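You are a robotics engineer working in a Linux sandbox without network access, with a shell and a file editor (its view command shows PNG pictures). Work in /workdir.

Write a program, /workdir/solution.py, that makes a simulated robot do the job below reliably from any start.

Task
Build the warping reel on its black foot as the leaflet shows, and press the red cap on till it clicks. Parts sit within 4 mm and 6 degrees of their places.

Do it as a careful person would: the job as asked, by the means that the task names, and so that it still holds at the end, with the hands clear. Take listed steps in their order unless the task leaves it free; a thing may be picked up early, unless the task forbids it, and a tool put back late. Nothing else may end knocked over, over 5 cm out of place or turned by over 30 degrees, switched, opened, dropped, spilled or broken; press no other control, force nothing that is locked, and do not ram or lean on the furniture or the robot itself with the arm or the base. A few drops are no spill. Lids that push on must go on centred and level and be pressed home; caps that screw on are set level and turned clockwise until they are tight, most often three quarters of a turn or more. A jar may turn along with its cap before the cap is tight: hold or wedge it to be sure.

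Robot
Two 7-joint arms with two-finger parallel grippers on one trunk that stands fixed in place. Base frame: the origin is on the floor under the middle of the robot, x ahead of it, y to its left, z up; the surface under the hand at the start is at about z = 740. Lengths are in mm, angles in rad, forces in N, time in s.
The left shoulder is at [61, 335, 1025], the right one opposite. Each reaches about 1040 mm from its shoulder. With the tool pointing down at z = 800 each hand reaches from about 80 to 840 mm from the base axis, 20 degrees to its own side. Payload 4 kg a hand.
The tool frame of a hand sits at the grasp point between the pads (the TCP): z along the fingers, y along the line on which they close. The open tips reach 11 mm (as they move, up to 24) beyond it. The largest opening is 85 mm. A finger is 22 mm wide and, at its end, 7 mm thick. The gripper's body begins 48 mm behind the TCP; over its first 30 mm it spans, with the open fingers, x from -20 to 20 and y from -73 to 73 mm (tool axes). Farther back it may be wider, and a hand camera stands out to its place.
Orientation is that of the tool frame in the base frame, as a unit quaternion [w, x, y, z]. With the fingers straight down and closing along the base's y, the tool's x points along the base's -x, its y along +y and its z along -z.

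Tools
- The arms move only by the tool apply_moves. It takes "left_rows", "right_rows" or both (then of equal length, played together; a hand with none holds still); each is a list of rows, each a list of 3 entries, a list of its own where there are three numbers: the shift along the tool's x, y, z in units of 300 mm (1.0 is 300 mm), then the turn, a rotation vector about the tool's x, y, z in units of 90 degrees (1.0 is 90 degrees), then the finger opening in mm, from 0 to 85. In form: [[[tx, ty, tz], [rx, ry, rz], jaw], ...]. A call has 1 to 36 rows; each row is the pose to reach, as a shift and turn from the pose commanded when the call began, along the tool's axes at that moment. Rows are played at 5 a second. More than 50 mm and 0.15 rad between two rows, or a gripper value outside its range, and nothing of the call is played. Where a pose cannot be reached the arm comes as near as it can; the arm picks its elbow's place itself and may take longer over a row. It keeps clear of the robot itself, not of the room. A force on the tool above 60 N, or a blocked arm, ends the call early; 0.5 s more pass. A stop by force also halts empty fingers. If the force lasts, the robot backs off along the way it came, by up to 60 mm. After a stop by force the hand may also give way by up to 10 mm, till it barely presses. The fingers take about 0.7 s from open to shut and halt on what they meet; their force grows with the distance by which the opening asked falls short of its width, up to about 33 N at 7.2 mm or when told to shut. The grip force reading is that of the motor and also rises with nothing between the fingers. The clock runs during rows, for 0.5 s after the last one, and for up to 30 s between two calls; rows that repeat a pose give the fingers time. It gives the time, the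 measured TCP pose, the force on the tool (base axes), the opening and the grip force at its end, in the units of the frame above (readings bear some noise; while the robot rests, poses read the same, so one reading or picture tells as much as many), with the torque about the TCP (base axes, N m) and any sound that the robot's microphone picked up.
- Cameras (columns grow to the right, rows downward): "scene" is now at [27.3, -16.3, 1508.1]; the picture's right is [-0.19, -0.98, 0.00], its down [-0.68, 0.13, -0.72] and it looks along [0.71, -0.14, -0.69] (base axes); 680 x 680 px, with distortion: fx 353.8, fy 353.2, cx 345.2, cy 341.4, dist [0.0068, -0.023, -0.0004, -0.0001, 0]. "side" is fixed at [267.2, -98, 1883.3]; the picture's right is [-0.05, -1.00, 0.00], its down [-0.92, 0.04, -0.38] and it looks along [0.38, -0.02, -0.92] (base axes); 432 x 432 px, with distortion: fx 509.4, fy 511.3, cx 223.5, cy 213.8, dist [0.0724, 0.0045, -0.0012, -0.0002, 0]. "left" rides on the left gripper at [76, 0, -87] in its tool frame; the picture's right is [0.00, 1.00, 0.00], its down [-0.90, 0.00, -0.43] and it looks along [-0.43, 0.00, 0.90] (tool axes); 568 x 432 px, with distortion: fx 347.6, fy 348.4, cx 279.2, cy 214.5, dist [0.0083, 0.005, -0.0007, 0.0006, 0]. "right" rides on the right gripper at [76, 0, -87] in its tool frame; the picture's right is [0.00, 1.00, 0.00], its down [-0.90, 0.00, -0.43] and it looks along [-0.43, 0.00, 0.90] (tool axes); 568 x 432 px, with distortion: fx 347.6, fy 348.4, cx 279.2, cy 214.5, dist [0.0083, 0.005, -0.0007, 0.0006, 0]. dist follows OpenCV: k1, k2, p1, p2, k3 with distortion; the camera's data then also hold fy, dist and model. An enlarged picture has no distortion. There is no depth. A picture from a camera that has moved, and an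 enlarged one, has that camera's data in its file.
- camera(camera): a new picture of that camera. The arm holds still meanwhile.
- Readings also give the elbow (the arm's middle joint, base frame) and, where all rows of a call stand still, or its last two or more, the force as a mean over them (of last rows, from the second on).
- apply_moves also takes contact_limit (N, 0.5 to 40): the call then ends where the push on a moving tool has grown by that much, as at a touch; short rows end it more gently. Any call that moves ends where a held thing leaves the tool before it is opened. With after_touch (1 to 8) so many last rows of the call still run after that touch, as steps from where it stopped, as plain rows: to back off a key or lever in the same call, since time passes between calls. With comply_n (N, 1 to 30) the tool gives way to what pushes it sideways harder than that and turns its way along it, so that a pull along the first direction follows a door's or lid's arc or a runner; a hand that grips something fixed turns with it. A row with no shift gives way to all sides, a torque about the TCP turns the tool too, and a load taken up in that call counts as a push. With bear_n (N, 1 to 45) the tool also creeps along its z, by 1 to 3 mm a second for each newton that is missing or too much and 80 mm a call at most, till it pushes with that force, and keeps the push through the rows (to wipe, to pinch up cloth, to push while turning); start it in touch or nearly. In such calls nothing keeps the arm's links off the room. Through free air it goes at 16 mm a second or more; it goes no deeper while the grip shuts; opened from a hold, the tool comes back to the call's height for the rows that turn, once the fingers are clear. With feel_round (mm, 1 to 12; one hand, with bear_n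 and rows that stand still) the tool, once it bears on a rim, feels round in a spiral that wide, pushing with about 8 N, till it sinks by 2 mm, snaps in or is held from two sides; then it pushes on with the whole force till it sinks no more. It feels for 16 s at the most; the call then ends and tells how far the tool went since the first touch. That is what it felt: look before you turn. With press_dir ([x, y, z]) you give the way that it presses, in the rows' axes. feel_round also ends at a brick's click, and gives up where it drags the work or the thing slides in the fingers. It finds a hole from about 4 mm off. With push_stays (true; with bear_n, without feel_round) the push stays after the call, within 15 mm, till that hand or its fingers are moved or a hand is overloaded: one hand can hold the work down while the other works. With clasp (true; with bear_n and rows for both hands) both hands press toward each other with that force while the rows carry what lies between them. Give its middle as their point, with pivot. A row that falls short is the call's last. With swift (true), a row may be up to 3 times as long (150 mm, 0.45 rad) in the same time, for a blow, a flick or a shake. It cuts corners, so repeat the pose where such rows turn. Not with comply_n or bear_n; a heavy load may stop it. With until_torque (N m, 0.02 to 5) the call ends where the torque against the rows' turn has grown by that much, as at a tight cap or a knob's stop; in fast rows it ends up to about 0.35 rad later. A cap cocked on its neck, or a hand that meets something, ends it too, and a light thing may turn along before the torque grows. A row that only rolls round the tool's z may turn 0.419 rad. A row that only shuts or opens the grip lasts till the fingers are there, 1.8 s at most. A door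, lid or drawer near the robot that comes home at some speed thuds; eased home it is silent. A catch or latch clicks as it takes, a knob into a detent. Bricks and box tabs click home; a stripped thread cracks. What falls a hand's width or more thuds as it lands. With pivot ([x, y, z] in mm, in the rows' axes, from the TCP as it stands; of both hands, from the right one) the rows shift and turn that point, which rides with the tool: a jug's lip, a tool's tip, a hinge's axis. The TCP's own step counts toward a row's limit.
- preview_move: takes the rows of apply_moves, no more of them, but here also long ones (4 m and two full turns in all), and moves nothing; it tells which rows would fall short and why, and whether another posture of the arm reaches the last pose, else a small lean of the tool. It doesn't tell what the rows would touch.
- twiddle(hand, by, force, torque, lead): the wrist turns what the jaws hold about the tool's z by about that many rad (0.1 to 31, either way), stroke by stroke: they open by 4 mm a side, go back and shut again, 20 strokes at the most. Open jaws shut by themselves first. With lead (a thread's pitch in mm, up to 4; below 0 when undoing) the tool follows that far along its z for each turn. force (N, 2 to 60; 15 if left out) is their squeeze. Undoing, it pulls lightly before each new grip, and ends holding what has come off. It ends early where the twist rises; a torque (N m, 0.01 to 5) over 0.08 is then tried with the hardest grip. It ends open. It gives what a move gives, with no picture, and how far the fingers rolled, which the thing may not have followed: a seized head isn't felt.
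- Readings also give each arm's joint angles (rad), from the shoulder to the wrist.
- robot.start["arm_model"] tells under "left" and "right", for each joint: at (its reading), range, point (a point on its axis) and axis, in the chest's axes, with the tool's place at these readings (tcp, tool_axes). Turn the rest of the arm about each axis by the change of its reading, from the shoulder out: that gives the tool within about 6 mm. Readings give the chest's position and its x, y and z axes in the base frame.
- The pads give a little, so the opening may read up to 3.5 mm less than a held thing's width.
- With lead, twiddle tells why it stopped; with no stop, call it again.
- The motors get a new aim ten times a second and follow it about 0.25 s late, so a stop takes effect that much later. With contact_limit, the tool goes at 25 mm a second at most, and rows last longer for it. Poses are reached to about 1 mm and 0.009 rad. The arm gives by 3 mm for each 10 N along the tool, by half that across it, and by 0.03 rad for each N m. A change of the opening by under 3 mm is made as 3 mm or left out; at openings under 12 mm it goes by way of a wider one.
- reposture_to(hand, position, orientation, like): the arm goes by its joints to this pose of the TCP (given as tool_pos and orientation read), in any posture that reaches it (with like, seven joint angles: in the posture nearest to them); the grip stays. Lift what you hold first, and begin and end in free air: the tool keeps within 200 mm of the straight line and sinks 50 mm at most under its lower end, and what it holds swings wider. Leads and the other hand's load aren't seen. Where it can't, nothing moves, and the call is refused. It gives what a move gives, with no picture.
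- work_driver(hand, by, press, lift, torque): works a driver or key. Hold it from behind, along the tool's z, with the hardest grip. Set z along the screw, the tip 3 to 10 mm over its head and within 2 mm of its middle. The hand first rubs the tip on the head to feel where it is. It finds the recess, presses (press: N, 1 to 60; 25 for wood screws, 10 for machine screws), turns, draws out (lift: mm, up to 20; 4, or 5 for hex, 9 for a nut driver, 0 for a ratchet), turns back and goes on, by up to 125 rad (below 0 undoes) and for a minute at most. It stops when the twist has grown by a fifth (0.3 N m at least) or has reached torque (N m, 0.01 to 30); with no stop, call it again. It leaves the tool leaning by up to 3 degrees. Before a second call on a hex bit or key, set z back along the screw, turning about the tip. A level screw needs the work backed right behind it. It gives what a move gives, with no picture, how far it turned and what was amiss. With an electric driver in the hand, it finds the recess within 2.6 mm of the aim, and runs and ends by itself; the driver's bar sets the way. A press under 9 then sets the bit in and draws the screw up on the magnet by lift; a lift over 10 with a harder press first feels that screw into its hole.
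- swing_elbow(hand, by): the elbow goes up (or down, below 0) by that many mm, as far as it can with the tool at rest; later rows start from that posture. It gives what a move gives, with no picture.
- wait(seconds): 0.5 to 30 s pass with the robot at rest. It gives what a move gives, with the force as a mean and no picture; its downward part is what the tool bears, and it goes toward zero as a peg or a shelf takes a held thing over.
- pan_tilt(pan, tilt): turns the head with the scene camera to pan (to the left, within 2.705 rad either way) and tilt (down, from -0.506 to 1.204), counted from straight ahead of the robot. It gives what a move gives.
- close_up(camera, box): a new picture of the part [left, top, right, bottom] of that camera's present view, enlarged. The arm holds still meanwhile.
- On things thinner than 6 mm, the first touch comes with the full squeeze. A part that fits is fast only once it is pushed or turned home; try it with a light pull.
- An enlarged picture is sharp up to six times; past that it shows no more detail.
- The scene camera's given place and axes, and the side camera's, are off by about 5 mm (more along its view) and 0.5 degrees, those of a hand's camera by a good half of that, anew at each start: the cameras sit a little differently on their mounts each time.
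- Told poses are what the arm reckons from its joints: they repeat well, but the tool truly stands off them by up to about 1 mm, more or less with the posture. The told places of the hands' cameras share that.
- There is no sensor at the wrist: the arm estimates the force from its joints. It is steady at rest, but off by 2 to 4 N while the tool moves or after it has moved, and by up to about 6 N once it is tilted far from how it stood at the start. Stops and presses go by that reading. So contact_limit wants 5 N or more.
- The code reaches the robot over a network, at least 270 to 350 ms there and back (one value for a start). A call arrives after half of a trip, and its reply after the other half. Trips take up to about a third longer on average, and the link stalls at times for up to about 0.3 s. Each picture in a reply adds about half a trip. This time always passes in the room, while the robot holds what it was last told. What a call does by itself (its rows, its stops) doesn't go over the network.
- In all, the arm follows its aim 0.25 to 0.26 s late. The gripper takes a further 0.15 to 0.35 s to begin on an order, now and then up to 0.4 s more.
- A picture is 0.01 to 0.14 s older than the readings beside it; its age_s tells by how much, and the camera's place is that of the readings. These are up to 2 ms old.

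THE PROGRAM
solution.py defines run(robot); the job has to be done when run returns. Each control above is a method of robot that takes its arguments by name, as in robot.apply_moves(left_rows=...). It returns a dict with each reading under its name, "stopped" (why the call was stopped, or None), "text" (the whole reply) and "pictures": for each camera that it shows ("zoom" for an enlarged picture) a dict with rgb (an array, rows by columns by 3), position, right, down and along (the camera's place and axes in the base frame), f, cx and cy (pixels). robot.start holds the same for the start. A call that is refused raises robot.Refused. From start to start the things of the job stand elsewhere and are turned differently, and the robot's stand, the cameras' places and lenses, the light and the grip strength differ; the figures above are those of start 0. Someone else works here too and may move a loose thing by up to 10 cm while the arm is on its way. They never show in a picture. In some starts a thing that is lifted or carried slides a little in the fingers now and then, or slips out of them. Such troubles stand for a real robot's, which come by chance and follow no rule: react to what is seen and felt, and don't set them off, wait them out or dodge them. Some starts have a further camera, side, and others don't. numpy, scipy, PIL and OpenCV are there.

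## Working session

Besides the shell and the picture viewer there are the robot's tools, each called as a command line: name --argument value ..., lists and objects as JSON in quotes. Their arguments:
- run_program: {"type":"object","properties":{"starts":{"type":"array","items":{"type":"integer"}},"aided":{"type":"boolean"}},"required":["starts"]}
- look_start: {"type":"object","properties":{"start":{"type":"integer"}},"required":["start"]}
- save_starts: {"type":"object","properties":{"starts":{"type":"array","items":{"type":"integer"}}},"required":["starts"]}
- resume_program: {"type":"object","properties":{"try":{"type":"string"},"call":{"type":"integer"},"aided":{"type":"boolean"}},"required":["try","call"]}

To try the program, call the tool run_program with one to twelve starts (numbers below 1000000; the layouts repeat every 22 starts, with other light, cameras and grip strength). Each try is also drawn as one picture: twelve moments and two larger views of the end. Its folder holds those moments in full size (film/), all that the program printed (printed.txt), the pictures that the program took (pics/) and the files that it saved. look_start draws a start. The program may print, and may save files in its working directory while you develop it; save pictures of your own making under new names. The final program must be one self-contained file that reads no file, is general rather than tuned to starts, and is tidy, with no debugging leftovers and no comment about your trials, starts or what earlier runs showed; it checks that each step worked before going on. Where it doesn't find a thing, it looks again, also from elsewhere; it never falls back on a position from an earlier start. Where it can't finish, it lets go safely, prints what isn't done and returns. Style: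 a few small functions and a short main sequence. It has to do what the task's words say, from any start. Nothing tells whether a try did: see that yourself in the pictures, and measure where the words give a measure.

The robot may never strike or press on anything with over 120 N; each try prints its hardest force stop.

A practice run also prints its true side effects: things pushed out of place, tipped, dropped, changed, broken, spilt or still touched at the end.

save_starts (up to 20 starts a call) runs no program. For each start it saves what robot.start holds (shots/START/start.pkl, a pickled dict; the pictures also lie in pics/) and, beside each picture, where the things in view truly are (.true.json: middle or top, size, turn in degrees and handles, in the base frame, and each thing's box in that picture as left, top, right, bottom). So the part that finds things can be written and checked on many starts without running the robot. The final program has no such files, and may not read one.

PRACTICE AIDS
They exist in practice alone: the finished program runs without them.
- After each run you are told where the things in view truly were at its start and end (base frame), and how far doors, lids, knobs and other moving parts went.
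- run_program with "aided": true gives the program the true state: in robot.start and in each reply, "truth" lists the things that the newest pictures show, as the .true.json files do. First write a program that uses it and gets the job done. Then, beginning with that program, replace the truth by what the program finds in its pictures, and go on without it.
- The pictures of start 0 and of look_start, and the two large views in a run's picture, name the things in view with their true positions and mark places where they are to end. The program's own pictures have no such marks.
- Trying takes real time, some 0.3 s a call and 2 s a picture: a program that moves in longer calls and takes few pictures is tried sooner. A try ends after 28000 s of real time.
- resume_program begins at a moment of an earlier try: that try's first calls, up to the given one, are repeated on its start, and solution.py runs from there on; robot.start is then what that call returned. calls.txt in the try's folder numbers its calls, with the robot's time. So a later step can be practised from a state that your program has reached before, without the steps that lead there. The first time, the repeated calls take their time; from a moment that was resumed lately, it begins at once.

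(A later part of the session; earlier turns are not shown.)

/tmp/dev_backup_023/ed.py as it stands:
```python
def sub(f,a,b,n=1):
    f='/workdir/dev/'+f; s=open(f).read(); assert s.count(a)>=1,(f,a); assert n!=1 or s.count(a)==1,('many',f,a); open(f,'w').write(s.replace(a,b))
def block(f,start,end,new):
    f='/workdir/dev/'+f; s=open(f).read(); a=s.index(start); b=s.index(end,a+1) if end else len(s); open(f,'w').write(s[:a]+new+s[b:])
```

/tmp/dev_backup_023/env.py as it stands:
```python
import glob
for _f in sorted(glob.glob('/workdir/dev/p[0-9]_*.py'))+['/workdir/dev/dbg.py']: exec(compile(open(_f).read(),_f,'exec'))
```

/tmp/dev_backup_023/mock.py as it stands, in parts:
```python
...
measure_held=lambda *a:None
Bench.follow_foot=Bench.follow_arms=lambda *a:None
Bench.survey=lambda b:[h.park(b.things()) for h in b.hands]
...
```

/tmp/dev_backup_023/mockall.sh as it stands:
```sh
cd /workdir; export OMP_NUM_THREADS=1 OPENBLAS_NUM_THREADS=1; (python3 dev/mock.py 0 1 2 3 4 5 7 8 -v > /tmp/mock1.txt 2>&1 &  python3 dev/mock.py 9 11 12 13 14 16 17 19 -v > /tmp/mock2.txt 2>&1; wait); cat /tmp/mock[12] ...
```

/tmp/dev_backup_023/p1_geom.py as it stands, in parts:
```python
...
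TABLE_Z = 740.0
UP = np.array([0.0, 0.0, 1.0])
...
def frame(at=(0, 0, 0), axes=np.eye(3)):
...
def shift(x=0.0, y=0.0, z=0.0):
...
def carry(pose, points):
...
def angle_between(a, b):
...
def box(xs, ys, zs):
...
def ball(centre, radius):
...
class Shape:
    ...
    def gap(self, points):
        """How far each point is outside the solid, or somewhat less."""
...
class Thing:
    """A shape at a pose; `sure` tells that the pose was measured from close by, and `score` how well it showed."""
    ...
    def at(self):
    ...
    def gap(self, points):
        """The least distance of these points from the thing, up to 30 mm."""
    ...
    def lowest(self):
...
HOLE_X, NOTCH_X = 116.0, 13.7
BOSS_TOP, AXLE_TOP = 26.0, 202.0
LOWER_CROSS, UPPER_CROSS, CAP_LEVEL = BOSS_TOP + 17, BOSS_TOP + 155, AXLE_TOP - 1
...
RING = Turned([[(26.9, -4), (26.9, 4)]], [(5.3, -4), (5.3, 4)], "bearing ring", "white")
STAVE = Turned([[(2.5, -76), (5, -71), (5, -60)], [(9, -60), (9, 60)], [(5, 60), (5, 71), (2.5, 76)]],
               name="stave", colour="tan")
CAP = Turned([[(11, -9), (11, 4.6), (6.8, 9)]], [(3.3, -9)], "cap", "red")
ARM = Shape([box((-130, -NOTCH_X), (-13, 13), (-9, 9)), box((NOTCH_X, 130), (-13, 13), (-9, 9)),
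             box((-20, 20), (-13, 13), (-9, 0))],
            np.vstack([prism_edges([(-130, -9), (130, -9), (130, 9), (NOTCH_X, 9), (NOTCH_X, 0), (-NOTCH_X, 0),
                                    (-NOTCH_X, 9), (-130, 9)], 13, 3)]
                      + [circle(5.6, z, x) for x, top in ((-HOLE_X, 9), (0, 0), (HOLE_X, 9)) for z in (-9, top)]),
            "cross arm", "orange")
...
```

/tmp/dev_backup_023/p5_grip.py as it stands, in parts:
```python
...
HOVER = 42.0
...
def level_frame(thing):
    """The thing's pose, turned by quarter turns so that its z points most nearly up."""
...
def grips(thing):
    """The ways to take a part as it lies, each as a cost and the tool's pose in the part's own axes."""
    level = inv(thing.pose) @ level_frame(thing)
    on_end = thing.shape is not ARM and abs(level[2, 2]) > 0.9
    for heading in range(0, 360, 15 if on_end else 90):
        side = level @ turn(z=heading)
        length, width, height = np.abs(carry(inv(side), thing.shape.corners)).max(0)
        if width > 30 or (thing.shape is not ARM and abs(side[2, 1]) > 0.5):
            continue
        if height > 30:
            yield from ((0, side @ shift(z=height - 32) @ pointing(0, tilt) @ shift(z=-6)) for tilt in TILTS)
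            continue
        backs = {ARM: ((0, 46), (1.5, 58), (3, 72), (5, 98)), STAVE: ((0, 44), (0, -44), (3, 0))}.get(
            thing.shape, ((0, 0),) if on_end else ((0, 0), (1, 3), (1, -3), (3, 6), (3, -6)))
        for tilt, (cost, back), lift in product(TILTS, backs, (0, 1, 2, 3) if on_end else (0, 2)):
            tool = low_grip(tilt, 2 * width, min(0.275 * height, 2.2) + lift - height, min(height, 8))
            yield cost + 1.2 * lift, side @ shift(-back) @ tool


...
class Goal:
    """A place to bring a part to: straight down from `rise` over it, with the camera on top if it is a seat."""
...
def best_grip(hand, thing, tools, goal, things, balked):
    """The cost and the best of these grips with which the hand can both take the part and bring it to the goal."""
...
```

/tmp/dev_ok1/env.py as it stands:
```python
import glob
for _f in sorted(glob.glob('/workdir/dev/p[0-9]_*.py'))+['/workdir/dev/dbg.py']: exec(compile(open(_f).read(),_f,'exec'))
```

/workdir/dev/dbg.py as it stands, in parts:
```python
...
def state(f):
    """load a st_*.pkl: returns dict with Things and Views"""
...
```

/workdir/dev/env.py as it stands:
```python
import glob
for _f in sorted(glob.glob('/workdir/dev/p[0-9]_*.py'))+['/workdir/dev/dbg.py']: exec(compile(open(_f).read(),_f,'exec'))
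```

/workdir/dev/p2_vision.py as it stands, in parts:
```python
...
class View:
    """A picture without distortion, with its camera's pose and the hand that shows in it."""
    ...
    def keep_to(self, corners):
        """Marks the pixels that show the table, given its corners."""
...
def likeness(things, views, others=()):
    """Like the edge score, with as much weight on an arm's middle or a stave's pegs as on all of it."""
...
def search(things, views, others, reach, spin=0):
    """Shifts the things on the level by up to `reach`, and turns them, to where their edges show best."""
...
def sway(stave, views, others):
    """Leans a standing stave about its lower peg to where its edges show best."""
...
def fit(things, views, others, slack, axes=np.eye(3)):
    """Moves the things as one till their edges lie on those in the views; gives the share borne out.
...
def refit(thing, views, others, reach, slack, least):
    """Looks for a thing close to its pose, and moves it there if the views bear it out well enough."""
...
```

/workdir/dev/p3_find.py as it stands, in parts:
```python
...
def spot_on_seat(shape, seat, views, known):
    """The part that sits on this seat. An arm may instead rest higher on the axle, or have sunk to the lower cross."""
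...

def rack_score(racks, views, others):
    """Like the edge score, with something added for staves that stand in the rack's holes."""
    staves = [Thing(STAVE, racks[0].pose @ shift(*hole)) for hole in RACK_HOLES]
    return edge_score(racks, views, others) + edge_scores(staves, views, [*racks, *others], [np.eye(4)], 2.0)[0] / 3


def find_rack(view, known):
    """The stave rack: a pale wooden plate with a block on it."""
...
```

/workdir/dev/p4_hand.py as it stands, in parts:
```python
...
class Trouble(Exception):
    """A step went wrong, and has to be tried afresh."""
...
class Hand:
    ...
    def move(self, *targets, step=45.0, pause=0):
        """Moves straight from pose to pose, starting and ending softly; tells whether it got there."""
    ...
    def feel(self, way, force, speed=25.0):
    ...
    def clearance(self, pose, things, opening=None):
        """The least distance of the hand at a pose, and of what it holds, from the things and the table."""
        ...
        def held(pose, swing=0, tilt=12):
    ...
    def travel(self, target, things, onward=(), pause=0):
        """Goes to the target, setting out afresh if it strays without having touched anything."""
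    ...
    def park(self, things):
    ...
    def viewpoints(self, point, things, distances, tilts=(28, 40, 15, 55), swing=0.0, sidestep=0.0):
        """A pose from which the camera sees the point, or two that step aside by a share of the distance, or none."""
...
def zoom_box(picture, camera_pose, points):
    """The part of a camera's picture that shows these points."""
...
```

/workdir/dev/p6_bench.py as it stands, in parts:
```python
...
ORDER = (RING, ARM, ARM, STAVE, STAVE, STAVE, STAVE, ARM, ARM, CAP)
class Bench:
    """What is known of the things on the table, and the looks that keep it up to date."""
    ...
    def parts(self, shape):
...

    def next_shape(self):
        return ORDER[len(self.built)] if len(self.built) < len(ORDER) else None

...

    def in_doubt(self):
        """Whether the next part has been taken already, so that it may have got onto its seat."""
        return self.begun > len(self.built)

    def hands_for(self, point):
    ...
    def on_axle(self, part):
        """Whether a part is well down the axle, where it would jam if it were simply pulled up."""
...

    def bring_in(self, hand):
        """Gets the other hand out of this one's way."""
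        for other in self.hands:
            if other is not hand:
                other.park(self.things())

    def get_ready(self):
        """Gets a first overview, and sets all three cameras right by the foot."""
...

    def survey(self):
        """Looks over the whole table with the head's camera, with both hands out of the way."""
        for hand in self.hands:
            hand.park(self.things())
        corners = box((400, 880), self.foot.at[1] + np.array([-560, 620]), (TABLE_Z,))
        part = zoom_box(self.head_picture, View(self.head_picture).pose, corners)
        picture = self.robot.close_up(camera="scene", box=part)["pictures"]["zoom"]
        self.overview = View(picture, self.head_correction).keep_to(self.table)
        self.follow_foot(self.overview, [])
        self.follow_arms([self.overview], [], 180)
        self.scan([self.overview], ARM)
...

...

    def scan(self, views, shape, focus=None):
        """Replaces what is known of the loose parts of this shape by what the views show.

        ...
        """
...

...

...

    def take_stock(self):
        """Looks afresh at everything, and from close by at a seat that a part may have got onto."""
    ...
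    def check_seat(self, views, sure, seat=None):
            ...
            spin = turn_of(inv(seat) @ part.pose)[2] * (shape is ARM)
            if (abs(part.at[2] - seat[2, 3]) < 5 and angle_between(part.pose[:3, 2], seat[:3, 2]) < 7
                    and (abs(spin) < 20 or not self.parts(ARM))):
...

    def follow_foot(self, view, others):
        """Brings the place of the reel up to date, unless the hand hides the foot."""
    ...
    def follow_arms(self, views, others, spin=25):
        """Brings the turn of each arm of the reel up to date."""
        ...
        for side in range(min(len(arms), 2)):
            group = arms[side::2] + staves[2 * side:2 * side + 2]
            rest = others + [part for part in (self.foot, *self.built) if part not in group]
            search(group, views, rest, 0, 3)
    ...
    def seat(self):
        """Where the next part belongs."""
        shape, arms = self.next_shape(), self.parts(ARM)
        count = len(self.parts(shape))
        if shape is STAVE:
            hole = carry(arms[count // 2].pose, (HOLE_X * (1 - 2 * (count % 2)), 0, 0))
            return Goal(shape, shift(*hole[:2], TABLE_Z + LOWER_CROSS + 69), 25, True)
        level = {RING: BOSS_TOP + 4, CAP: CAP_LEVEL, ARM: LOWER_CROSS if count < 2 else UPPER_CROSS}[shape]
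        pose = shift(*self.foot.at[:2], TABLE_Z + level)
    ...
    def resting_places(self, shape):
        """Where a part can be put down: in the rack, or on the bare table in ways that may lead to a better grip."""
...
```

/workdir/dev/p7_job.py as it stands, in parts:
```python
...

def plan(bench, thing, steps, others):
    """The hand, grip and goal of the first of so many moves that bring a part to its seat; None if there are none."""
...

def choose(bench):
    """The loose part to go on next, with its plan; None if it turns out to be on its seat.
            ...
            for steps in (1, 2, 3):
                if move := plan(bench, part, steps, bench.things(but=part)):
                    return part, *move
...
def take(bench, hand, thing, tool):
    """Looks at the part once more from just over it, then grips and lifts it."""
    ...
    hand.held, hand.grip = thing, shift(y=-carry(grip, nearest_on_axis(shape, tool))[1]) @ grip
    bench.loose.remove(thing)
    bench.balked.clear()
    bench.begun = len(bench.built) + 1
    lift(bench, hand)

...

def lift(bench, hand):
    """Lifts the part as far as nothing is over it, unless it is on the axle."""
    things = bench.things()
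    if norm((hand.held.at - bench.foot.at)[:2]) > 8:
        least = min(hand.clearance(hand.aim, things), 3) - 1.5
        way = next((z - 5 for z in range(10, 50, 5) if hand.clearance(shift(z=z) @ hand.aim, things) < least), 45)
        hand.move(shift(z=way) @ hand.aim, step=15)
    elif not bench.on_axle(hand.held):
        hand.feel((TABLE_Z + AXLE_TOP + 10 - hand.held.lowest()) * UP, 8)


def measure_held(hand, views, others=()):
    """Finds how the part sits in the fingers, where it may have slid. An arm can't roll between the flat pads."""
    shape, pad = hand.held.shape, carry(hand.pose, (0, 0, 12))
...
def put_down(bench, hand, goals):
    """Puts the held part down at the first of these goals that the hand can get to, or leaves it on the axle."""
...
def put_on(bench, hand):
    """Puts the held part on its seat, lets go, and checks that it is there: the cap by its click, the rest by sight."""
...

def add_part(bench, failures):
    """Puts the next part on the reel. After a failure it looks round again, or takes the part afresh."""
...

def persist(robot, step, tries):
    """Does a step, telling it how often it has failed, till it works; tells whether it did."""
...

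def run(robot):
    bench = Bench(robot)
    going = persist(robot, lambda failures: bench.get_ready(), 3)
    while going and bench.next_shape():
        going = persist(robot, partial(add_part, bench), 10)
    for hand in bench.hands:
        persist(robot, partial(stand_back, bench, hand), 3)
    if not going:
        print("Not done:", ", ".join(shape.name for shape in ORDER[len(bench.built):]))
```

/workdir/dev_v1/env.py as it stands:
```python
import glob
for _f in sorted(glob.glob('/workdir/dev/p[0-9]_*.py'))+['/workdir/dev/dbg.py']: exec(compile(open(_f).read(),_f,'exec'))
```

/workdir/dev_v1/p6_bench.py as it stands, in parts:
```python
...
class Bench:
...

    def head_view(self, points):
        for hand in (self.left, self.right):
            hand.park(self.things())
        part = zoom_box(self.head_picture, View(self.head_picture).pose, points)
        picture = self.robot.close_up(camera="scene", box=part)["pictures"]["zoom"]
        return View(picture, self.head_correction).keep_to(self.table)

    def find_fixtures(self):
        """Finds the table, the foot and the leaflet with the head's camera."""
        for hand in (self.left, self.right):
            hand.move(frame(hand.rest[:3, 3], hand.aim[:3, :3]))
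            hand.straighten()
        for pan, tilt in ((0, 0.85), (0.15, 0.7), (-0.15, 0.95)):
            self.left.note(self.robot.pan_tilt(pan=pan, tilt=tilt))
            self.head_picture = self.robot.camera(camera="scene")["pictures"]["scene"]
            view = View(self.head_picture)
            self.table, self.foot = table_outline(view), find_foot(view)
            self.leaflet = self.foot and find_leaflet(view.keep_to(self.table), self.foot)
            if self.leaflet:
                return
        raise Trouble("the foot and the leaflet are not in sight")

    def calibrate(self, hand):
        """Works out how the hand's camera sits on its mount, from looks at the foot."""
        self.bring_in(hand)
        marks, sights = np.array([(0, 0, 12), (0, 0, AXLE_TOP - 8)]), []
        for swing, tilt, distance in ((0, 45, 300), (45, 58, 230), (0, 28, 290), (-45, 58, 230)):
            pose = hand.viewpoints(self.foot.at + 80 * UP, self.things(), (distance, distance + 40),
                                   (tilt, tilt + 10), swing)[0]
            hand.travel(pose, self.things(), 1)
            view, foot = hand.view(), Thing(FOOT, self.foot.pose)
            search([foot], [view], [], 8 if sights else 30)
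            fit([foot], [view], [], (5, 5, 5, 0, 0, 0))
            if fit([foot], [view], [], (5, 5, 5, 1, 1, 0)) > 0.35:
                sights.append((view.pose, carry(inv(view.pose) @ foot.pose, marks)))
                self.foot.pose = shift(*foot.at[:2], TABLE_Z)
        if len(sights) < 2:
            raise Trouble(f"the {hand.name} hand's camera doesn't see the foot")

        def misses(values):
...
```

```bash
cd /workdir; cat /tmp/t4.py; ls runs/024_start19 | head -150 | tr '\n' ' '; sed -n '/234/,$p' runs/024_start19/printed.txt | cut -c1-170 | head -150
```

```text
exec(open('/workdir/dev/env.py').read())
import sys,time
ims=[]
for f in sys.argv[1:]:
    s=state(f); st=[t for t in s['built'] if t.shape is STAVE]; vs=s['views']; print(f,[os.path.basename(v.file) for v in vs]); shown=[]
    for t in st:
        others=[o for o in s['fixed'] if o is not t]
        up=Thing(STAVE,t.pose); search([up],vs,others,2); su=fit([up],vs,others,(1,1,0.5,0.5,0.5,0))
        ln=Thing(STAVE,t.pose); t0=time.time(); sway(ln,vs,others); dt=time.time()-t0; sl=fit([ln],vs,others,(1,1,0.5,2,2,0))
        sp=spot_on_seat(STAVE,t.pose,vs,others)
        print('  ',np.round(t.at[:2]),'n',[len(visible_edges([t],v,others)[0]) for v in vs],'upright %.2f/%.2f'%(su,likeness([up],vs,others)),'lean',np.round(np.degrees(ln.pose[:2,2]),1),'%.2f/%.2f'%(sl,likeness([ln],vs,others)),'spot',sp and desc(sp[0]),round(dt,2)); shown.append(ln)
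    for v in vs:
        im=overlay(v,shown,[o for o in s['fixed'] if o not in st],2)
        if len(vs)==1:
            c=(v.pixels(s['foot'].at+100*UP)*2).astype(int); im=im[max(c[1]-220,0):c[1]+220,max(c[0]-260,0):c[0]+260]
        ims.append(im)
sheet(ims,3,520)
bench_125.z bench_154.z bench_175.z bench_196.z bench_222.z bench_234.z bench_263.z bench_30.z bench_327.z bench_357.z bench_63.z bench_94.z calls.txt film film.png ov_007_scan.jpg ov_029_scan.jpg ov_034_scan.jpg ov_036_take.jpg ov_049_seat.jpg ov_062_seated.jpg ov_068_scan.jpg ov_070_take.jpg ov_079_seat.jpg ov_093_seated.jpg ov_096_take.jpg ov_107_seat.jpg ov_124_seated.jpg ov_131_scan.jpg ov_133_take.jpg ov_143_seat.jpg ov_153_seated.jpg ov_156_take.jpg ov_164_seat.jpg ov_174_seated.jpg ov_177_take.jpg ov_185_seat.jpg ov_195_seated.jpg ov_198_take.jpg ov_211_seat.jpg ov_221_seated.jpg ov_225_take.jpg ov_236_scan.jpg ov_240_scan.jpg ov_244_take.jpg ov_252_seat.jpg ov_262_seated.jpg ov_267_scan.jpg ov_269_take.jpg ov_283_seat.jpg ov_297_seat.jpg ov_313_seat.jpg ov_326_seated.jpg ov_334_scan.jpg ov_336_take.jpg ov_345_seat.jpg pics printed.txt solution.py st_007_scan_ARM.pkl st_007_scan_CAP.pkl st_007_scan_RING.pkl st_007_scan_STAVE.pkl st_029_scan_ARM.pkl st_029_scan_CAP.pkl st_029_scan_RING.pkl st_029_scan_STAVE.pkl st_034_scan_RING.pkl st_036_take.pkl st_049_held.pkl st_062_seated.pkl st_068_scan_ARM.pkl st_070_take.pkl st_079_held.pkl st_093_seated.pkl st_096_take.pkl st_107_held.pkl st_124_seated.pkl st_131_scan_STAVE.pkl st_133_take.pkl st_143_held.pkl st_153_seated.pkl st_156_take.pkl st_164_held.pkl st_174_seated.pkl st_177_take.pkl st_185_held.pkl st_195_seated.pkl st_198_take.pkl st_211_held.pkl st_221_seated.pkl st_225_take.pkl st_236_scan_ARM.pkl st_236_scan_CAP.pkl st_236_scan_RING.pkl st_236_scan_STAVE.pkl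 st_240_scan_ARM.pkl st_244_take.pkl st_252_held.pkl st_262_seated.pkl st_267_scan_ARM.pkl st_269_take.pkl st_283_held.pkl st_297_held.pkl st_313_held.pkl st_326_seated.pkl st_334_scan_CAP.pkl st_336_take.pkl st_345_held.pkl [520s #234] SAVED 7 built
the cross arm slipped out of the fingers
[524s #236]    fit follow_foot foot [685.9, -42.0, 740.0] yaw 0.0 lean [-0.0, -0.0] True 0.65
[524s #236]    seated? cross arm [682.3, -41.7, 798.4] yaw -41.3 lean [0.8, -0.9] 0.46 0.89
[524s #236] scan 1 cross arm 
[524s #236]       cross arm [666.1, 369.5, 755.0] yaw 3.2 lean [-0.0, 0.0] DOWN False 0.85
[524s #236]       cross arm [678.9, 231.8, 755.0] yaw -7.8 lean [0.0, -0.0] False 0.8
[524s #236]    CPU scan 3.1
[524s #236]    CPU find_rack 1.6
[524s #236] scan 1 bearing ring 
[524s #236] scan 1 cap 
[524s #236]       cap [759.2, -174.0, 751.0] yaw 0.0 lean [0.0, 0.0] False 0.82
[524s #236] scan 1 stave 
[524s #236]       rack [670.5, -278.8, 740.0] yaw 2.3 lean [0.0, -0.0] False 0.84
[537s #240]    fit inspect rack [671.2, -280.9, 740.0] yaw 2.6 lean [0.0, 0.0] True 0.76
[537s #240]    seated? cross arm [685.1, -42.7, 936.2] yaw -48.1 lean [-0.5, 1.5] 0.44 0.5
[537s #240] scan 2 cross arm sure
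[537s #240]       cross arm [662.5, 369.8, 755.0] yaw 3.6 lean [-0.5, 1.2] DOWN False 0.85
[537s #240]       cross arm [676.2, 232.4, 754.2] yaw -7.6 lean [-0.1, -0.7] True 0.77
[537s #240]    CPU scan 4.7
[537s #240] TAKE cross arm [676.2, 232.4, 754.2] yaw -7.6 lean [-0.1, -0.7] at [623.7, 239.2, 772.5] head -8 tilt 35
[554s #244]    fit take cross arm [677.5, 234.3, 754.5] yaw -7.6 lean [0.0, -0.6] True 0.84
[564s #249] took left 25.9 at [624.4, 240.4, 817.7] head -8 tilt 35 [0.344, 0.672, 0.241, 2.037, 0.562, -0.192, -0.648]
[571s #252] held cross arm [709.7, -22.7, 965.2] yaw -49.7 lean [0.1, -0.4] moved [ 0.9 -0.1  0.6] [ 0.5  0.4 -0.1] 0.85
[571s #252]    fit follow_foot foot [687.0, -41.2, 740.0] yaw -0.0 lean [0.0, 0.0] True 0.8
[571s #252]    fit measure_seat x [687.2, -41.2, 740.1] yaw 0.0 lean [0.0, -0.0] True 0.62
[571s #252] seat [687.2 -41.2 921. ] at [674.2, 17.9, 982.8] head -50 tilt 35 [-0.091, 0.761, -0.813, 1.365, 0.452, 0.639, 0.176]
[581s #258] over: off [-0.3 -0.2 37.5]
[586s #259] lowered: True off [ 0.5  0.2 -0.2] [0.1, -2.2, 4.4]
[589s #262]    seated? cross arm [687.8, -41.3, 920.8] yaw -49.7 lean [0.2, -0.3] 0.83 1.0
[591s #263] SAVED 8 built
[598s #267]    fit inspect rack [671.2, -280.9, 740.0] yaw 2.6 lean [0.0, 0.0] False 0.0
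[598s #267] scan 2 cross arm sure
[598s #267]       cross arm [662.7, 371.1, 756.5] yaw 3.4 lean [-0.4, 0.7] DOWN True 0.84
[598s #267]    CPU scan 3.1
[598s #267] TAKE cross arm [662.7, 371.1, 756.5] yaw 3.4 lean [-0.4, 0.7] DOWN at [609.0, 367.6, 774.3] head 3 tilt 42
[604s #269]    fit take cross arm [662.6, 371.8, 756.5] yaw 3.5 lean [-0.6, 0.7] DOWN True 0.91
[619s #279] took left 25.9 at [609.4, 367.7, 819.9] head 4 tilt 41 [0.035, 0.67, 0.143, 2.204, 0.155, -0.459, -0.182]
[630s #281]    travel left [0.18, 0.98] now 0.97 [1.183, 1.033, 0.867, 0.833, 0.003, 1.309, -1.379]
[630s #283] held cross arm [668.6, -17.7, 962.8] yaw 38.4 lean [-0.4, -0.1] DOWN moved [ 0.5  0.5 -0.8] [-0.2  0.2 -0.1] 0.9
[630s #283]    fit follow_foot foot [687.1, -40.5, 740.0] yaw 0.0 lean [-0.0, -0.0] True 0.65
[630s #283]    fit measure_seat x [686.9, -40.6, 740.0] yaw -0.0 lean [0.0, -0.0] True 0.57
[630s #283] seat [686.9 -40.6 921. ] at [626.1, -51.5, 981.2] head 39 tilt 42 [1.183, 1.033, 0.867, 0.833, 0.003, 1.309, -1.379]
[640s #289] over: off [ 0.3  0.2 37.6]
[650s #291]    PRESS {'contact_limit': 16} [645.1 -75.3 951.5] [644.9 -75.5 952.2] [1.5, -0.8, -1.9] None
[658s #292]    PRESS {'contact_limit': 16} [645.1 -75.3 943.1] [644.  -76.8 949.7] [-1.2, 0.4, 8.9] None
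[658s #293]    stopped: stopped in row 5 (left hand): the force on the tool changed by as much as was asked; the commanded pose now li
[660s #293]    held at [685.9 -42.  932.3] [-0.2, -0.6, 2.6]
[660s #293] lowered: False off [-1.  -1.5 11.3] [-0.2, -0.6, 2.6]
[662s #294] TROUBLE the cross arm doesn't go home
the cross arm doesn't go home
[664s #297] held cross arm [667.6, -16.4, 964.1] yaw 39.2 lean [-1.0, -0.7] DOWN moved [-0.8 -0.5  0.1] [-0.9  1.1  0.1] 0.89
[664s #297]    fit follow_foot foot [686.8, -40.5, 740.0] yaw 0.0 lean [-0.0, -0.0] True 0.66
[664s #297]    fit measure_seat x [686.7, -40.5, 740.0] yaw -0.0 lean [0.0, 0.0] True 0.58
[664s #297] seat [686.7 -40.5 921. ] at [626.2, -50.3, 981.9] head 39 tilt 43 [1.178, 1.033, 0.85, 0.827, 0.03, 1.316, -1.4]
[673s #303] over: off [ 0.6 -0.  38.3]
[683s #305]    PRESS {'contact_limit': 16} [644.8 -74.3 951.5] [645.1 -73.8 951.5] [-1.3, 0.6, -0.5] None
[691s #306]    PRESS {'contact_limit': 16} [644.8 -74.3 942.7] [644.1 -75.2 947. ] [-0.3, -2.3, 7.4] None
[691s #307]    stopped: stopped in row 6 (left hand): the force on the tool changed by as much as was asked; the commanded pose now li
[693s #307]    held at [686.5 -41.2 928.4] [-0.5, -1.6, 0.9]
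[693s #308]    stopped: stopped in row 5 (left hand): the force on the tool changed by as much as was asked; the commanded pose now li
[695s #308]    held at [686.2 -41.  928.2] [0.3, -1.4, 0.3]
[695s #309]    stopped: stopped in row 5 (left hand): the force on the tool changed by as much as was asked; the commanded pose now li
[697s #309]    held at [685.9 -41.  928.3] [-0.4, -1.1, 1.3]
[697s #309] lowered: False off [-0.8 -0.5  7.3] [-0.4, -1.1, 1.3]
[699s #310] TROUBLE the cross arm doesn't go home
the cross arm doesn't go home
[700s #313] held cross arm [668.6, -15.7, 967.7] yaw 39.0 lean [3.6, 3.0] DOWN moved [0.2 0.3 3.1] [ 2.8 -3.5  0.1] 0.9
[700s #313]    fit follow_foot foot [686.9, -40.2, 740.0] yaw 0.0 lean [0.0, -0.0] True 0.63
[700s #313]    fit measure_seat x [686.9, -40.5, 740.0] yaw -0.0 lean [0.0, 0.0] True 0.57
[700s #313] seat [686.9 -40.5 921. ] at [626.5, -49.9, 981.0] head 39 tilt 44 [1.189, 1.033, 0.836, 0.845, 0.066, 1.299, -1.421]
[710s #319] over: off [ 0.5  0.2 37.5]
[721s #321]    PRESS {'contact_limit': 16} [646.  -74.  951.3] [645.5 -73.3 951.4] [2.0, -0.6, -2.1] None
[728s #322]    PRESS {'contact_limit': 16} [646.  -74.  943.9] [645.8 -74.1 944.1] [-0.2, -2.3, -2.4] None
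[730s #323] lowered: True off [ 0.3 -0.1  1.5] [0.4, -2.2, 3.4]
[734s #326]    seated? cross arm [687.5, -40.2, 921.7] yaw 39.2 lean [-0.1, 0.0] DOWN 0.85 1.0
[736s #327] SAVED 9 built
[756s #334]    fit inspect rack [671.7, -279.5, 740.0] yaw 2.6 lean [-0.0, -0.0] True 0.82
[756s #334] scan 2 cap sure
[756s #334]       cap [763.2, -174.3, 750.1] yaw 0.0 lean [0.1, 0.0] True 0.85
[756s #334]    CPU scan 1.5
[756s #334] TAKE cap [763.2, -174.3, 750.1] yaw 0.0 lean [0.1, 0.0] at [760.8, -182.0, 767.8] head 73 tilt 42
[761s #336]    fit take cap [763.3, -174.3, 750.5] yaw 0.0 lean [0.6, 0.5] True 0.85
[771s #342] took right 21.8 at [760.8, -182.7, 813.1] head 73 tilt 41 [-0.194, 1.134, -0.29, 1.005, -0.555, 0.937, 1.672]
[778s #345] held cap [657.8, -56.1, 966.1] yaw -45.0 lean [-8.2, -3.5] moved [-1.5 -0.1  1.1] [ 3.2 -7.8 -0.1] 0.83
[778s #345]    fit follow_foot foot [685.8, -42.0, 740.0] yaw 0.0 lean [0.0, 0.0] True 0.79
[778s #345]    fit measure_seat x [686.1, -41.7, 740.0] yaw -0.0 lean [0.0, 0.0] True 0.78
[778s #345] seat [686.1 -41.7 941. ] at [652.0, -60.0, 982.4] head 28 tilt 42 [0.496, 0.471, 0.148, 1.747, -0.648, 0.232, 0.679]
[788s #351] over: off [ 0.1  0.  18.2]
[788s #352]    stopped: stopped in row 10 (right hand): the force on the tool changed by as much as was asked; the commanded pose now 
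[791s #352]    held at [686.5 -41.8 943.7] [0.8, -0.4, 2.0]
[791s #352] lowered: True off [ 0.4 -0.1  2.7] [0.8, -0.4, 2.0]
[791s #353]    SOUND 'heard' snap ['heard: snap']
[793s #353]    PRESS {'bear_n': 14} [683.  -44.6 960.9] [682.9 -44.5 959.6] [-3.0, -1.6, 14.7] None
[795s #354]    PRESS {'bear_n': 2} [682.9 -44.5 959.6] [683.  -44.4 959.7] [0.8, 0.5, 1.2] None
[800s #357] SAVED 10 built
[807s #359]    MISSED right [ 3.3 -0.7 -5.1] [-0.6 -0.4 -0.5] [0.246, 0.112, 0.953, 1.852, -0.148, 0.976, 0.243] at [400.0, -560.0, 1030.0] head -30 tilt 15 22
[808s #360]    travel right [1.42, 1.52] now 1.57 [0.234, 0.108, 0.953, 1.878, -0.169, 0.948, 0.258]
[811s #361] END wall 1323 cpu 74
```

```bash
cd /workdir/dev; rm -rf /tmp/dev_backup_024; cp -r /workdir/dev /tmp/dev_backup_024; cat > /tmp/e1.py <<'E'
from ed import *
sub('p3_find.py','''def rack_score(racks''','''def stands(stave, views, others, least):
    """Whether the views show a stave upright at its place, and hardly any better leaning."""
    upright, leaning = Thing(STAVE, stave.pose), Thing(STAVE, stave.pose)
    search([upright], views, others, 2)
    sway(leaning, views, others)
    rival = fit([leaning], views, others, (1, 1, 0.5, 2, 2, 0)) * (angle_between(leaning.pose[:3, 2], UP) > 3)
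    return fit([upright], views, others, (1, 1, 0.5, 0.5, 0.5, 0)) > max(least, rival - 0.08)


def rack_score(racks''')
sub('p3_find.py','''    upright, leaning = Thing(STAVE, stave.pose), Thing(STAVE, stave.pose)
    search([upright], views, others, 2)
    sway(leaning, views, others)
    rival = fit([leaning], views, others, (1, 1, 0.5, 2, 2, 0)) * (angle_between(leaning.pose[:3, 2], UP) > 3)
''','''    upright, askew = (Thing(STAVE, frame(stave.at)) for _ in range(2))
    search([upright], views, others, 2)
    sway(askew, views, others)
    rival = fit([askew], views, others, (1, 1, 0.5, 2, 2, 0)) * (angle_between(askew.pose[:3, 2], UP) > 3)
''')
block('p6_bench.py','    def next_shape(self):','    def in_doubt','''    def lacking(self):
        """The shapes of the parts that the reel still lacks, in their order."""
        return [shape for k, shape in enumerate(ORDER) if ORDER[:k].count(shape) >= len(self.parts(shape))]

    def next_shape(self):
        return next(iter(self.lacking()), None)

    def missing(self, shape):
        """How many parts of this shape are neither on the reel nor known to lie somewhere."""
        return ORDER.count(shape) - sum(part.shape is shape for part in self.built + self.loose)

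    def strike_off(self, part):
        """Notes that a part is no longer where it was; from now on the next seat is in doubt."""
        (self.built if part in self.built else self.loose).remove(part)
        self.begun = len(self.built) + 1

''')
sub('p6_bench.py','''    def bring_in(self, hand):''','''    def covering(self):
        """The topmost arm, if the next part is a stave and an upper arm lies over its seat."""
        arms = self.parts(ARM)[2:]
        if self.next_shape() is STAVE and any(arm.gap([self.seat().pose[:3, 3] + 69 * UP]) < 0 for arm in arms):
            return arms[-1]
        return None

    def bring_in(self, hand):''')
block('p6_bench.py','    def survey(self):','    def scan(self','''    def head_view(self, points):
        """A picture of some points from the head's camera, with both hands away; the reel's pose follows it."""
        for hand in self.hands:
            hand.park(self.things())
        part = zoom_box(self.head_picture, View(self.head_picture).pose, points)
        view = View(self.robot.close_up(camera="scene", box=part)["pictures"]["zoom"], self.head_correction)
        self.follow_foot(view, [])
        self.follow_arms([view], [], 180)
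        return view.keep_to(self.table)

    def hand_views(self, point, radius=None):
        """Pictures of a place from two sides from a hand's camera, enlarged to a radius round it if one is given."""
        distances, sidestep = ((200, 250, 300, 350), 0.4) if radius else ((300, 350, 400), 0.25)
        views = []
        for hand in self.hands_for(point):
            for pose in [] if views else hand.viewpoints(point, self.things(), distances, sidestep=sidestep):
                self.bring_in(hand)
                hand.travel(pose, self.things())
                views.append(hand.view(radius and ball(point, radius)).keep_to(self.table))
        return views

    def survey(self):
        """Looks over the whole table."""
        self.overview = self.head_view(box((400, 880), self.foot.at[1] + np.array([-560, 620]), (TABLE_Z,)))
        self.scan([self.overview], ARM)
        self.rack = find_rack(self.overview, [thing for thing in self.things(but=self.rack)
                                              if thing.shape is not STAVE or thing in self.built]) or self.rack
        for shape in (RING, CAP, STAVE):
            self.scan([self.overview], shape)

    def inspect(self, point, shape, close):
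        """Looks at a place with a hand's camera, and notes the parts of this shape there."""
        radius = {RING: 75, CAP: 50}.get(shape) if close else None
        if views := self.hand_views(point, radius):
            if self.rack:
                refit(self.rack, views, self.things(but=self.rack), 8, (3, 3, 0, 0, 0, 1), 0.5)
            self.scan(views, shape, point if radius or shape in (ARM, STAVE) else None)

''')
sub('p6_bench.py','''    def follow_foot(self''','''    def check_staves(self):
        """Looks whether all the staves still stand, from close by if in doubt. One that doesn't is loose again."""
        view = self.head_view(ball(self.foot.at + 100 * UP, 230))
        for stave in self.parts(STAVE):
            others = self.things(but=stave)
            if not stands(stave, [view], others, 0.5) and (views := self.hand_views(stave.at)):
                if not stands(stave, views, others, 0.35):
                    self.strike_off(stave)
                    return self.scan(views, STAVE, stave.at)
        return None

    def follow_foot(self''')
sub('p6_bench.py','''            group = arms[side::2] + staves[2 * side:2 * side + 2]
''','''            group = arms[side::2] + [stave for stave in staves if arms[side].gap([stave.at - 69 * UP]) < 0]
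''')
sub('p6_bench.py','''            hole = carry(arms[count // 2].pose, (HOLE_X * (1 - 2 * (count % 2)), 0, 0))
            return Goal(shape, shift(*hole[:2], TABLE_Z + LOWER_CROSS + 69), 25, True)
''','''            holes = (carry(arm.pose, (x, 0, 0))[:2] for arm in arms for x in (HOLE_X, -HOLE_X))
            hole = next(hole for hole in holes if all(norm(hole - stave.at[:2]) > 30 for stave in self.parts(STAVE)))
            return Goal(shape, shift(*hole, TABLE_Z + LOWER_CROSS + 69), 25, True)
''')
sub('p6_bench.py','''        count = len(self.parts(shape))
        if shape is STAVE:''','''        count = len(arms)
        if shape is STAVE:''')
sub('p6_bench.py','''angle_between(part.pose[:3, 2], seat[:3, 2]) < 7''','''angle_between(part.pose[:3, 2], seat[:3, 2]) < 4''')
# job
block('p7_job.py','def plan(','def choose','''def plan(bench, thing, seat, steps, others):
    """The hand, grip and goal of the first of so many moves that bring a part to its seat; None if there are none."""
    tools = list(grips(thing))
    for goal in bench.resting_places(thing.shape) if steps > 1 else [seat]:
        for hand in bench.hands_for((thing.at + goal.pose[:3, 3] * (steps > 1)) / (1 + (steps > 1))):
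            tool = best_grip(hand, thing, tools, goal, others, bench.balked)[1]
            if tool is not None:
                if steps == 1 or plan(bench, Thing(thing.shape, goal.pose), seat, steps - 1, others):
                    return hand, tool, goal
                break
    return None


''')
sub('p7_job.py','plan(bench, part, steps, bench.things(but=part))','plan(bench, part, bench.seat(), steps, bench.things(but=part))')
sub('p7_job.py','''    bench.loose.remove(thing)
    bench.balked.clear()
    bench.begun = len(bench.built) + 1
''','''    bench.strike_off(thing)
    bench.balked.clear()
''')
block('p7_job.py','def lift(','def measure_held','''def lift(bench, hand):
    """Lifts the part as far as nothing is over it, unless it is on the axle. A standing stave is drawn lengthwise."""
    part, things = hand.held, bench.things()
    if norm((part.at - bench.foot.at)[:2]) > 8:
        up = level_frame(part)[:3, 2] if part.shape is STAVE and abs(part.pose[2, 2]) > 0.9 else UP
        least = min(hand.clearance(hand.aim, things), 3) - 1.5
        way = next((z - 5 for z in range(10, 50, 5) if hand.clearance(frame(z * up) @ hand.aim, things) < least), 45)
        hand.move(frame(way * up) @ hand.aim, step=15)
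    elif not bench.on_axle(part):
        hand.feel((TABLE_Z + AXLE_TOP + 10 - part.lowest()) * UP, 8)


''')
block('p7_job.py','def add_part(','def persist','''def mend(bench):
    """Checks the staves before more goes over them, and takes off the arms over one that has to go in anew."""
    if STAVE not in bench.lacking():
        bench.check_staves()
    while arm := bench.covering():
        if not (move := plan(bench, arm, Goal(ARM, arm.pose, HOVER, True), 1, bench.things(but=arm))):
            raise Trouble("the upper cross can't be taken off again")
        hand, tool, _ = move
        take(bench, hand, arm, tool)
        put_down(bench, hand, bench.resting_places(ARM))


def fetch(bench):
    """Takes the next part with a grip that suits its seat, and gives the hand; None if the part is on its seat."""
    for _ in range(4):
        if not (choice := choose(bench)):
            return None
        part, hand, tool, goal = choice
        take(bench, hand, part, tool)
        if goal.is_seat:
            return hand
        put_down(bench, hand, chain([goal], bench.resting_places(part.shape)))
    raise Trouble(f"no good grip on the {bench.next_shape().name} was found")


def add_part(bench, failures):
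    """Puts the next part on the reel. After a failure it looks round again, or takes the part afresh."""
    hand, count = next((hand for hand in bench.hands if hand.held), None), len(bench.built)
    if hand and (failures % 3 == 0 or hand.held.shape is not bench.next_shape()):
        put_down(bench, hand, bench.resting_places(hand.held.shape))
    if not (hand and hand.held):
        if failures:
            bench.take_stock()
        if len(bench.built) > count:
            return
        mend(bench)
        hand = fetch(bench)
    if hand:
        put_on(bench, hand)


''')
block('p7_job.py','def run(robot):',None,'''def run(robot):
    bench = Bench(robot)
    if persist(robot, lambda failures: bench.get_ready(), 3):
        for _ in range(2 * len(ORDER)):
            if not (bench.lacking() and persist(robot, partial(add_part, bench), 10)):
                break
    for hand in bench.hands:
        persist(robot, partial(stand_back, bench, hand), 3)
    if bench.lacking():
        print("Not done:", ", ".join(shape.name for shape in bench.lacking()))
''')
sub('p5_grip.py','''thing.shape, ((0, 0),) if on_end else ((0, 0), (1, 3), (1, -3), (3, 6), (3, -6)))''','''thing.shape, ((0, 0),) if thing.shape is RING and on_end else ((0, 0), (1, 3), (1, -3), (3, 6), (3, -6)))''')
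E
python3 /tmp/e1.py 2>&1 || (PYTHONPATH=/workdir/dev python3 /tmp/e1.py); awk 'length>120 {print FILENAME": "FNR}' p[0-9]_*.py; grep -n "stands" p[0-9]_*.py; sed -n '/== runs\/024_start32/,$p' /dev/null; grep -n "cap\|TROUBLE" /workdir/runs/024_start32/printed.txt | cut -c1-200 | tail -40
```

```text
Traceback (most recent call last):
  File "/tmp/e1.py", line 1, in <module>
    from ed import *
ModuleNotFoundError: No module named 'ed'
p3_find.py:237:def stands(stave, views, others, least):
p4_hand.py:299:            stands = [pose @ shift(y=y * distance) for y in {-sidestep, sidestep}]
p4_hand.py:302:                    if thing.gap([point]) > 8) for stand in stands):
p4_hand.py:303:                return sorted(stands, key=lambda stand: norm(stand[:3, 3] - self.aim[:3, 3]))
p6_bench.py:221:            if not stands(stave, [view], others, 0.5) and (views := self.hand_views(stave.at)):
p6_bench.py:222:                if not stands(stave, views, others, 0.35):
11:[26s #7] scan 1 cap 
12:[26s #7]       cap [602.5, -457.9, 751.0] yaw 0.0 lean [0.0, 0.0] False 0.84
34:[113s #29] scan 1 cap 
35:[113s #29]       cap [602.6, -457.8, 751.0] yaw 0.0 lean [0.0, 0.0] False 0.85
172:[665s #273] scan 2 cap sure
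173:[665s #273]       cap [601.1, -465.8, 757.0] yaw -0.0 lean [-0.5, -0.3] True 0.61
177:[665s #273] TROUBLE there is no cap that can be taken
178:there is no cap that can be taken
182:[697s #276] scan 1 cap 
183:[697s #276]       cap [607.3, -466.6, 751.0] yaw 0.0 lean [0.0, 0.0] False 0.85
187:[706s #280] scan 2 cap sure
188:[706s #280]       cap [600.9, -465.9, 757.2] yaw 0.0 lean [-0.4, -0.3] True 0.64
192:[706s #280] TROUBLE there is no cap that can be taken
193:there is no cap that can be taken
198:[735s #283] scan 1 cap 
199:[735s #283]       cap [607.4, -466.6, 751.0] yaw 0.0 lean [0.0, 0.0] False 0.85
203:[744s #287] scan 2 cap sure
204:[744s #287]       cap [599.3, -466.5, 757.9] yaw 0.0 lean [-0.7, -0.7] True 0.6
206:[744s #287] TAKE cap [599.3, -466.5, 757.9] yaw 0.0 lean [-0.7, -0.7] at [592.2, -468.5, 779.2] head 14 tilt 36
207:[749s #289]    fit take cap [600.8, -466.4, 757.7] yaw -0.0 lean [-1.0, -0.7] True 0.85
209:[767s #297] held cap [570.6, -154.3, 962.1] yaw -0.1 lean [-2.7, -1.0] moved [ 0.2 -1.3 -2. ] [ 1.1 -3.   0. ] 0.82
```

```bash
cd /workdir/dev; sed -i 's/def stands(stave/def is_upright(stave/' p3_find.py; sed -i 's/if not stands(/if not is_upright(/' p6_bench.py; awk 'length>120 {print FILENAME": "FNR}' p[0-9]_*.py
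cat > /tmp/t5.py <<'E'
exec(open('/workdir/dev/env.py').read())
import sys,time
# post-placement checks on all saved 'seated' states
import collections
for f in sorted(glob.glob('/workdir/runs/02[34]_*/st_*_seated.pkl')):
    s=state(f); t=s['thing']
    if t.shape is not STAVE: 
        print(f[14:40],t.shape.name,'lean %.1f'%min(angle_between(t.pose[:3,2],UP),angle_between(t.pose[:3,2],-UP))); continue
    seat=shift(*t.at[:2],852)
    p=spot_on_seat(STAVE,seat,s['views'],s['fixed'])
    print(f[14:40],'stave','lean %.1f'%angle_between(p[0].pose[:3,2],UP) if p else 'NONE', p and round(likeness(p,s['views'],s['fixed']),2))
E
OMP_NUM_THREADS=2 python3 /tmp/t5.py > /tmp/t5.txt; for k in stave arm ring; do echo $k; grep $k /tmp/t5.txt | sed 's/.*lean //' | sort -n | tail -8 | tr '\n' ';'; echo; done; grep -c . /tmp/t5.txt; grep NONE /tmp/t5.txt; grep stave /tmp/t5.txt | awk '{print $NF}' | sort -n | head -5
```

```text
stave
0.5 0.76;0.5 0.77;0.5 0.79;0.6 0.69;0.6 0.74;1.1 0.77;1.2 0.6;2.6 0.75;
arm
0.8;0.8;1.0;1.1;1.1;1.4;1.6;5.6;
ring
0.2;0.2;0.2;0.2;0.3;0.3;0.4;1.9;
124
0.6
0.64
0.66
0.68
0.68
```

```bash
cd /workdir; grep "lean 5.6\|lean 2.6\|lean 1.9\|lean 1.2" /tmp/t5.txt; grep -n "seated?" runs/02[34]*/printed.txt | grep -v "lean \[-\?[01]\.[0-9], -\?[01]\.[0-9]\]" | cut -c1-170
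```

```text
023_start10/st_062_seated. bearing ring lean 1.9
023_start10/st_226_seated. cross arm lean 5.6
023_start8/st_212_seated.p stave lean 1.2 0.6
024_start19/st_221_seated. stave lean 2.6 0.75
runs/023_start10/printed.txt:98:[358s #127]    seated? stave [602.1, -268.4, 852.4] yaw -0.0 lean [-2.8, -1.3] 0.61 0.81
runs/023_start10/printed.txt:146:[557s #226]    seated? cross arm [598.6, -146.2, 906.9] yaw -84.3 lean [0.3, -5.6] 0.84 1.0
runs/023_start10/printed.txt:194:[655s #254]    seated? cross arm [598.6, -146.7, 908.2] yaw -84.3 lean [-0.9, -6.2] 0.57 1.0
runs/023_start10/printed.txt:277:[852s #308]    seated? cross arm [599.5, -148.0, 915.7] yaw -83.9 lean [-0.1, -2.4] 0.4 1.0
runs/023_start10/printed.txt:351:[1010s #353]    seated? cross arm [595.0, -145.9, 934.8] yaw -89.7 lean [2.0, 1.8] 0.23 0.93
runs/023_start10/printed.txt:361:[1046s #363]    seated? cross arm [598.9, -147.9, 915.7] yaw -84.1 lean [0.5, -2.4] 0.4 1.0
runs/023_start10/printed.txt:375:[1087s #377]    seated? cross arm [600.4, -144.3, 798.9] yaw -92.2 lean [2.1, -0.2] 0.27 1.0
runs/023_start10/printed.txt:436:[1229s #416]    seated? cross arm [600.2, -147.5, 804.2] yaw -84.6 lean [2.2, -0.9] 0.42 0.97
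runs/023_start10/printed.txt:445:[1259s #426]    seated? cross arm [598.3, -146.9, 908.4] yaw -84.4 lean [0.3, -5.9] 0.56 1.0
runs/023_start11/printed.txt:94:[342s #125]    seated? stave [699.3, -60.8, 853.1] yaw -0.0 lean [-0.2, -3.9] 0.39 0.82
runs/023_start11/printed.txt:142:[517s #204]    seated? stave [549.1, 11.4, 850.4] yaw 0.0 lean [-3.8, -1.2] 0.37 0.7
runs/023_start11/printed.txt:147:[532s #210]    seated? stave [557.0, 6.7, 851.9] yaw -0.0 lean [2.6, 1.5] 0.01 0.0
runs/023_start12/printed.txt:103:[372s #128]    seated? stave [557.7, -142.7, 851.6] yaw -0.0 lean [-2.6, -0.7] 0.3 0.6
runs/023_start13/printed.txt:93:[368s #133]    seated? stave [666.4, -140.1, 852.1] yaw -0.0 lean [-2.2, -1.8] 0.3 0.64
runs/023_start8/printed.txt:132:[498s #212]    seated? stave [777.5, 105.9, 848.3] yaw 45.0 lean [1.7, 2.1] 0.69 1.0
runs/023_start9/printed.txt:93:[336s #127]    seated? stave [739.0, -83.3, 851.7] yaw -0.1 lean [-1.5, -2.5] 0.36 0.28
runs/024_start14/printed.txt:96:[291s #108]    seated? cross arm [689.6, -123.5, 796.6] yaw -79.8 lean [-2.3, 2.2] DOWN 0.62 0.97
runs/024_start14/printed.txt:103:[310s #113]    seated? cross arm [691.2, -115.5, 795.1] yaw 99.6 lean [-0.3, -2.3] DOWN 0.65 0.99
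runs/024_start19/printed.txt:137:[490s #221]    seated? stave [597.8, -111.0, 853.2] yaw 29.9 lean [0.6, 2.6] 0.75 0.9
```

```bash
cd /workdir; cat > /tmp/t6.py <<'E'
exec(open('/workdir/dev/env.py').read())
import sys,time
for f in sorted(glob.glob('/workdir/runs/02[34]_*/st_*_scan_ARM.pkl')+glob.glob('/workdir/runs/02[34]_*/st_*_scan_CAP.pkl')):
    s=state(f); st=[t for t in s['built'] if t.shape is STAVE]; vs=s['views']
    if len(st)<3 or (len(vs)>1) or 'CAP' in f: continue
    t0=time.time()
    print(f[14:45],len(vs),len(s['built']),[bool(is_upright(t,vs,[o for o in s['fixed'] if o is not t],0.5)) for t in st],round(time.time()-t0,1))
E
OMP_NUM_THREADS=2 python3 /tmp/t6.py
sed -i 's/^Bench.follow_foot=Bench.follow_arms=lambda \*a:None/Bench.follow_foot=Bench.follow_arms=lambda *a:None\nBench.check_staves=lambda b:[h.park(b.things()) for h in b.hands]/' dev/mock.py; bash dev/mockall.sh
```

```text
023_start10/st_231_scan_ARM.pkl 1 7 [False, False, True, True] 0.5
023_start10/st_232_scan_ARM.pkl 1 7 [False, False, True, True] 0.5
023_start10/st_279_scan_ARM.pkl 1 7 [False, False, True, True] 0.5
023_start10/st_285_scan_ARM.pkl 1 7 [False, False, True, True] 0.5
023_start10/st_335_scan_ARM.pkl 1 7 [False, False, True, True] 0.5
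023_start10/st_341_scan_ARM.pkl 1 7 [False, False, True, True] 0.5
023_start10/st_398_scan_ARM.pkl 1 7 [False, False, True, True] 0.5
023_start10/st_404_scan_ARM.pkl 1 7 [False, False, True, True] 0.4
023_start11/st_204_scan_ARM.pkl 1 6 [True, True, False] 0.4
024_start14/st_312_scan_ARM.pkl 1 9 [True, True, True, True] 0.4
024_start19/st_236_scan_ARM.pkl 1 7 [True, True, False, True] 0.5
024_start32/st_276_scan_ARM.pkl 1 9 [True, True, True, True] 0.4
024_start32/st_283_scan_ARM.pkl 1 9 [True, True, True, True] 0.5
R R 0: R 0.7 | 0.92 R 0.58 0.65 1.16 1.41 1.28 1.28 0.97 1.0 R 1.13 R    built 10 yaw -80 robot s 468 cpu 12
R R 1: 0.62 | 0.37 R 0.7 R 0.53 R 1.29 1.55 1.32 1.43 0.8 R 0.89 R 1.23 R    built 10 yaw -65 robot s 479 cpu 16
R R 2: R 0.68 | 0.89 R 0.57 0.64 1.19 0.99 1.38 1.39 1.05 1.07 R 1.32 R    built 10 yaw 95 robot s 465 cpu 15
R R 3: 0.6 | 1.07 0.47 0.54 1.26 1.27 1.08 1.16 0.8 R 0.83 R 0.97 R    built 10 yaw -75 robot s 462 cpu 12
R R 4: 0.57 | 1.1 R 0.65 0.72 R 1.35 1.26 1.14 1.22 R 0.94 R 0.88 R 0.88 R    built 10 yaw -70 robot s 471 cpu 12
R R 5: 0.68 | 0.44 R 0.57 0.65 1.08 1.44 1.29 1.37 0.6 R 0.81 R 1.18 R    built 10 yaw -65 robot s 466 cpu 16
R R 7: R 0.48 | 0.49 R 0.56 0.63 R 1.21 1.43 1.23 1.31 R 1.09 0.7 R 0.69 R    built 10 yaw 105 robot s 474 cpu 15
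R R 8: 0.57 | 1.05 0.91 1.0 R 1.08 1.38 1.07 1.16 1.31 1.09 R 0.86 R    built 10 yaw -45 robot s 457 cpu 11
R R 9: 0.61 | 0.77 0.78 0.91 R 1.11 1.37 1.16 1.24 R 1.25 0.4 R 0.4 R    built 10 yaw -55 robot s 463 cpu 12
R R 11: 0.53 | 1.07 R 0.63 0.7 R 1.23 1.29 1.13 1.2 R 1.05 0.92 R 0.92 R    built 10 yaw -70 robot s 471 cpu 12
R R 12: R 0.59 | 0.59 R 0.58 R 0.52 R 1.49 1.5 1.28 1.56 R 0.52 R 0.7 R 0.67 R    built 10 yaw -80 robot s 500 cpu 24
R R 13: 0.59 | 0.41 R 0.51 0.58 1.09 1.44 1.3 1.37 0.31 R 0.3 R 0.74 R    built 10 yaw -75 robot s 468 cpu 18
R R 14: R 0.68 | 0.58 0.57 0.65 1.2 0.98 1.24 1.31 1.01 1.04 R 1.09 R    built 10 yaw -80 robot s 476 cpu 19
R R 16: R 0.48 | 0.73 R 0.6 0.55 1.07 1.55 1.55 1.24 R 0.34 R 0.77 R R 0.41 R    built 10 yaw -75 robot s 495 cpu 16
R R 17: 0.67 | 0.62 R 0.93 0.31 1.06 1.53 1.24 1.32 1.0 R 1.04 R 1.14 R    built 10 yaw -60 robot s 461 cpu 19
R R 19: 0.65 | 0.44 R 0.54 1.01 R 1.06 1.41 1.19 1.27 1.11 R 0.63 R 0.63 R    built 10 yaw 125 robot s 463 cpu 20
```

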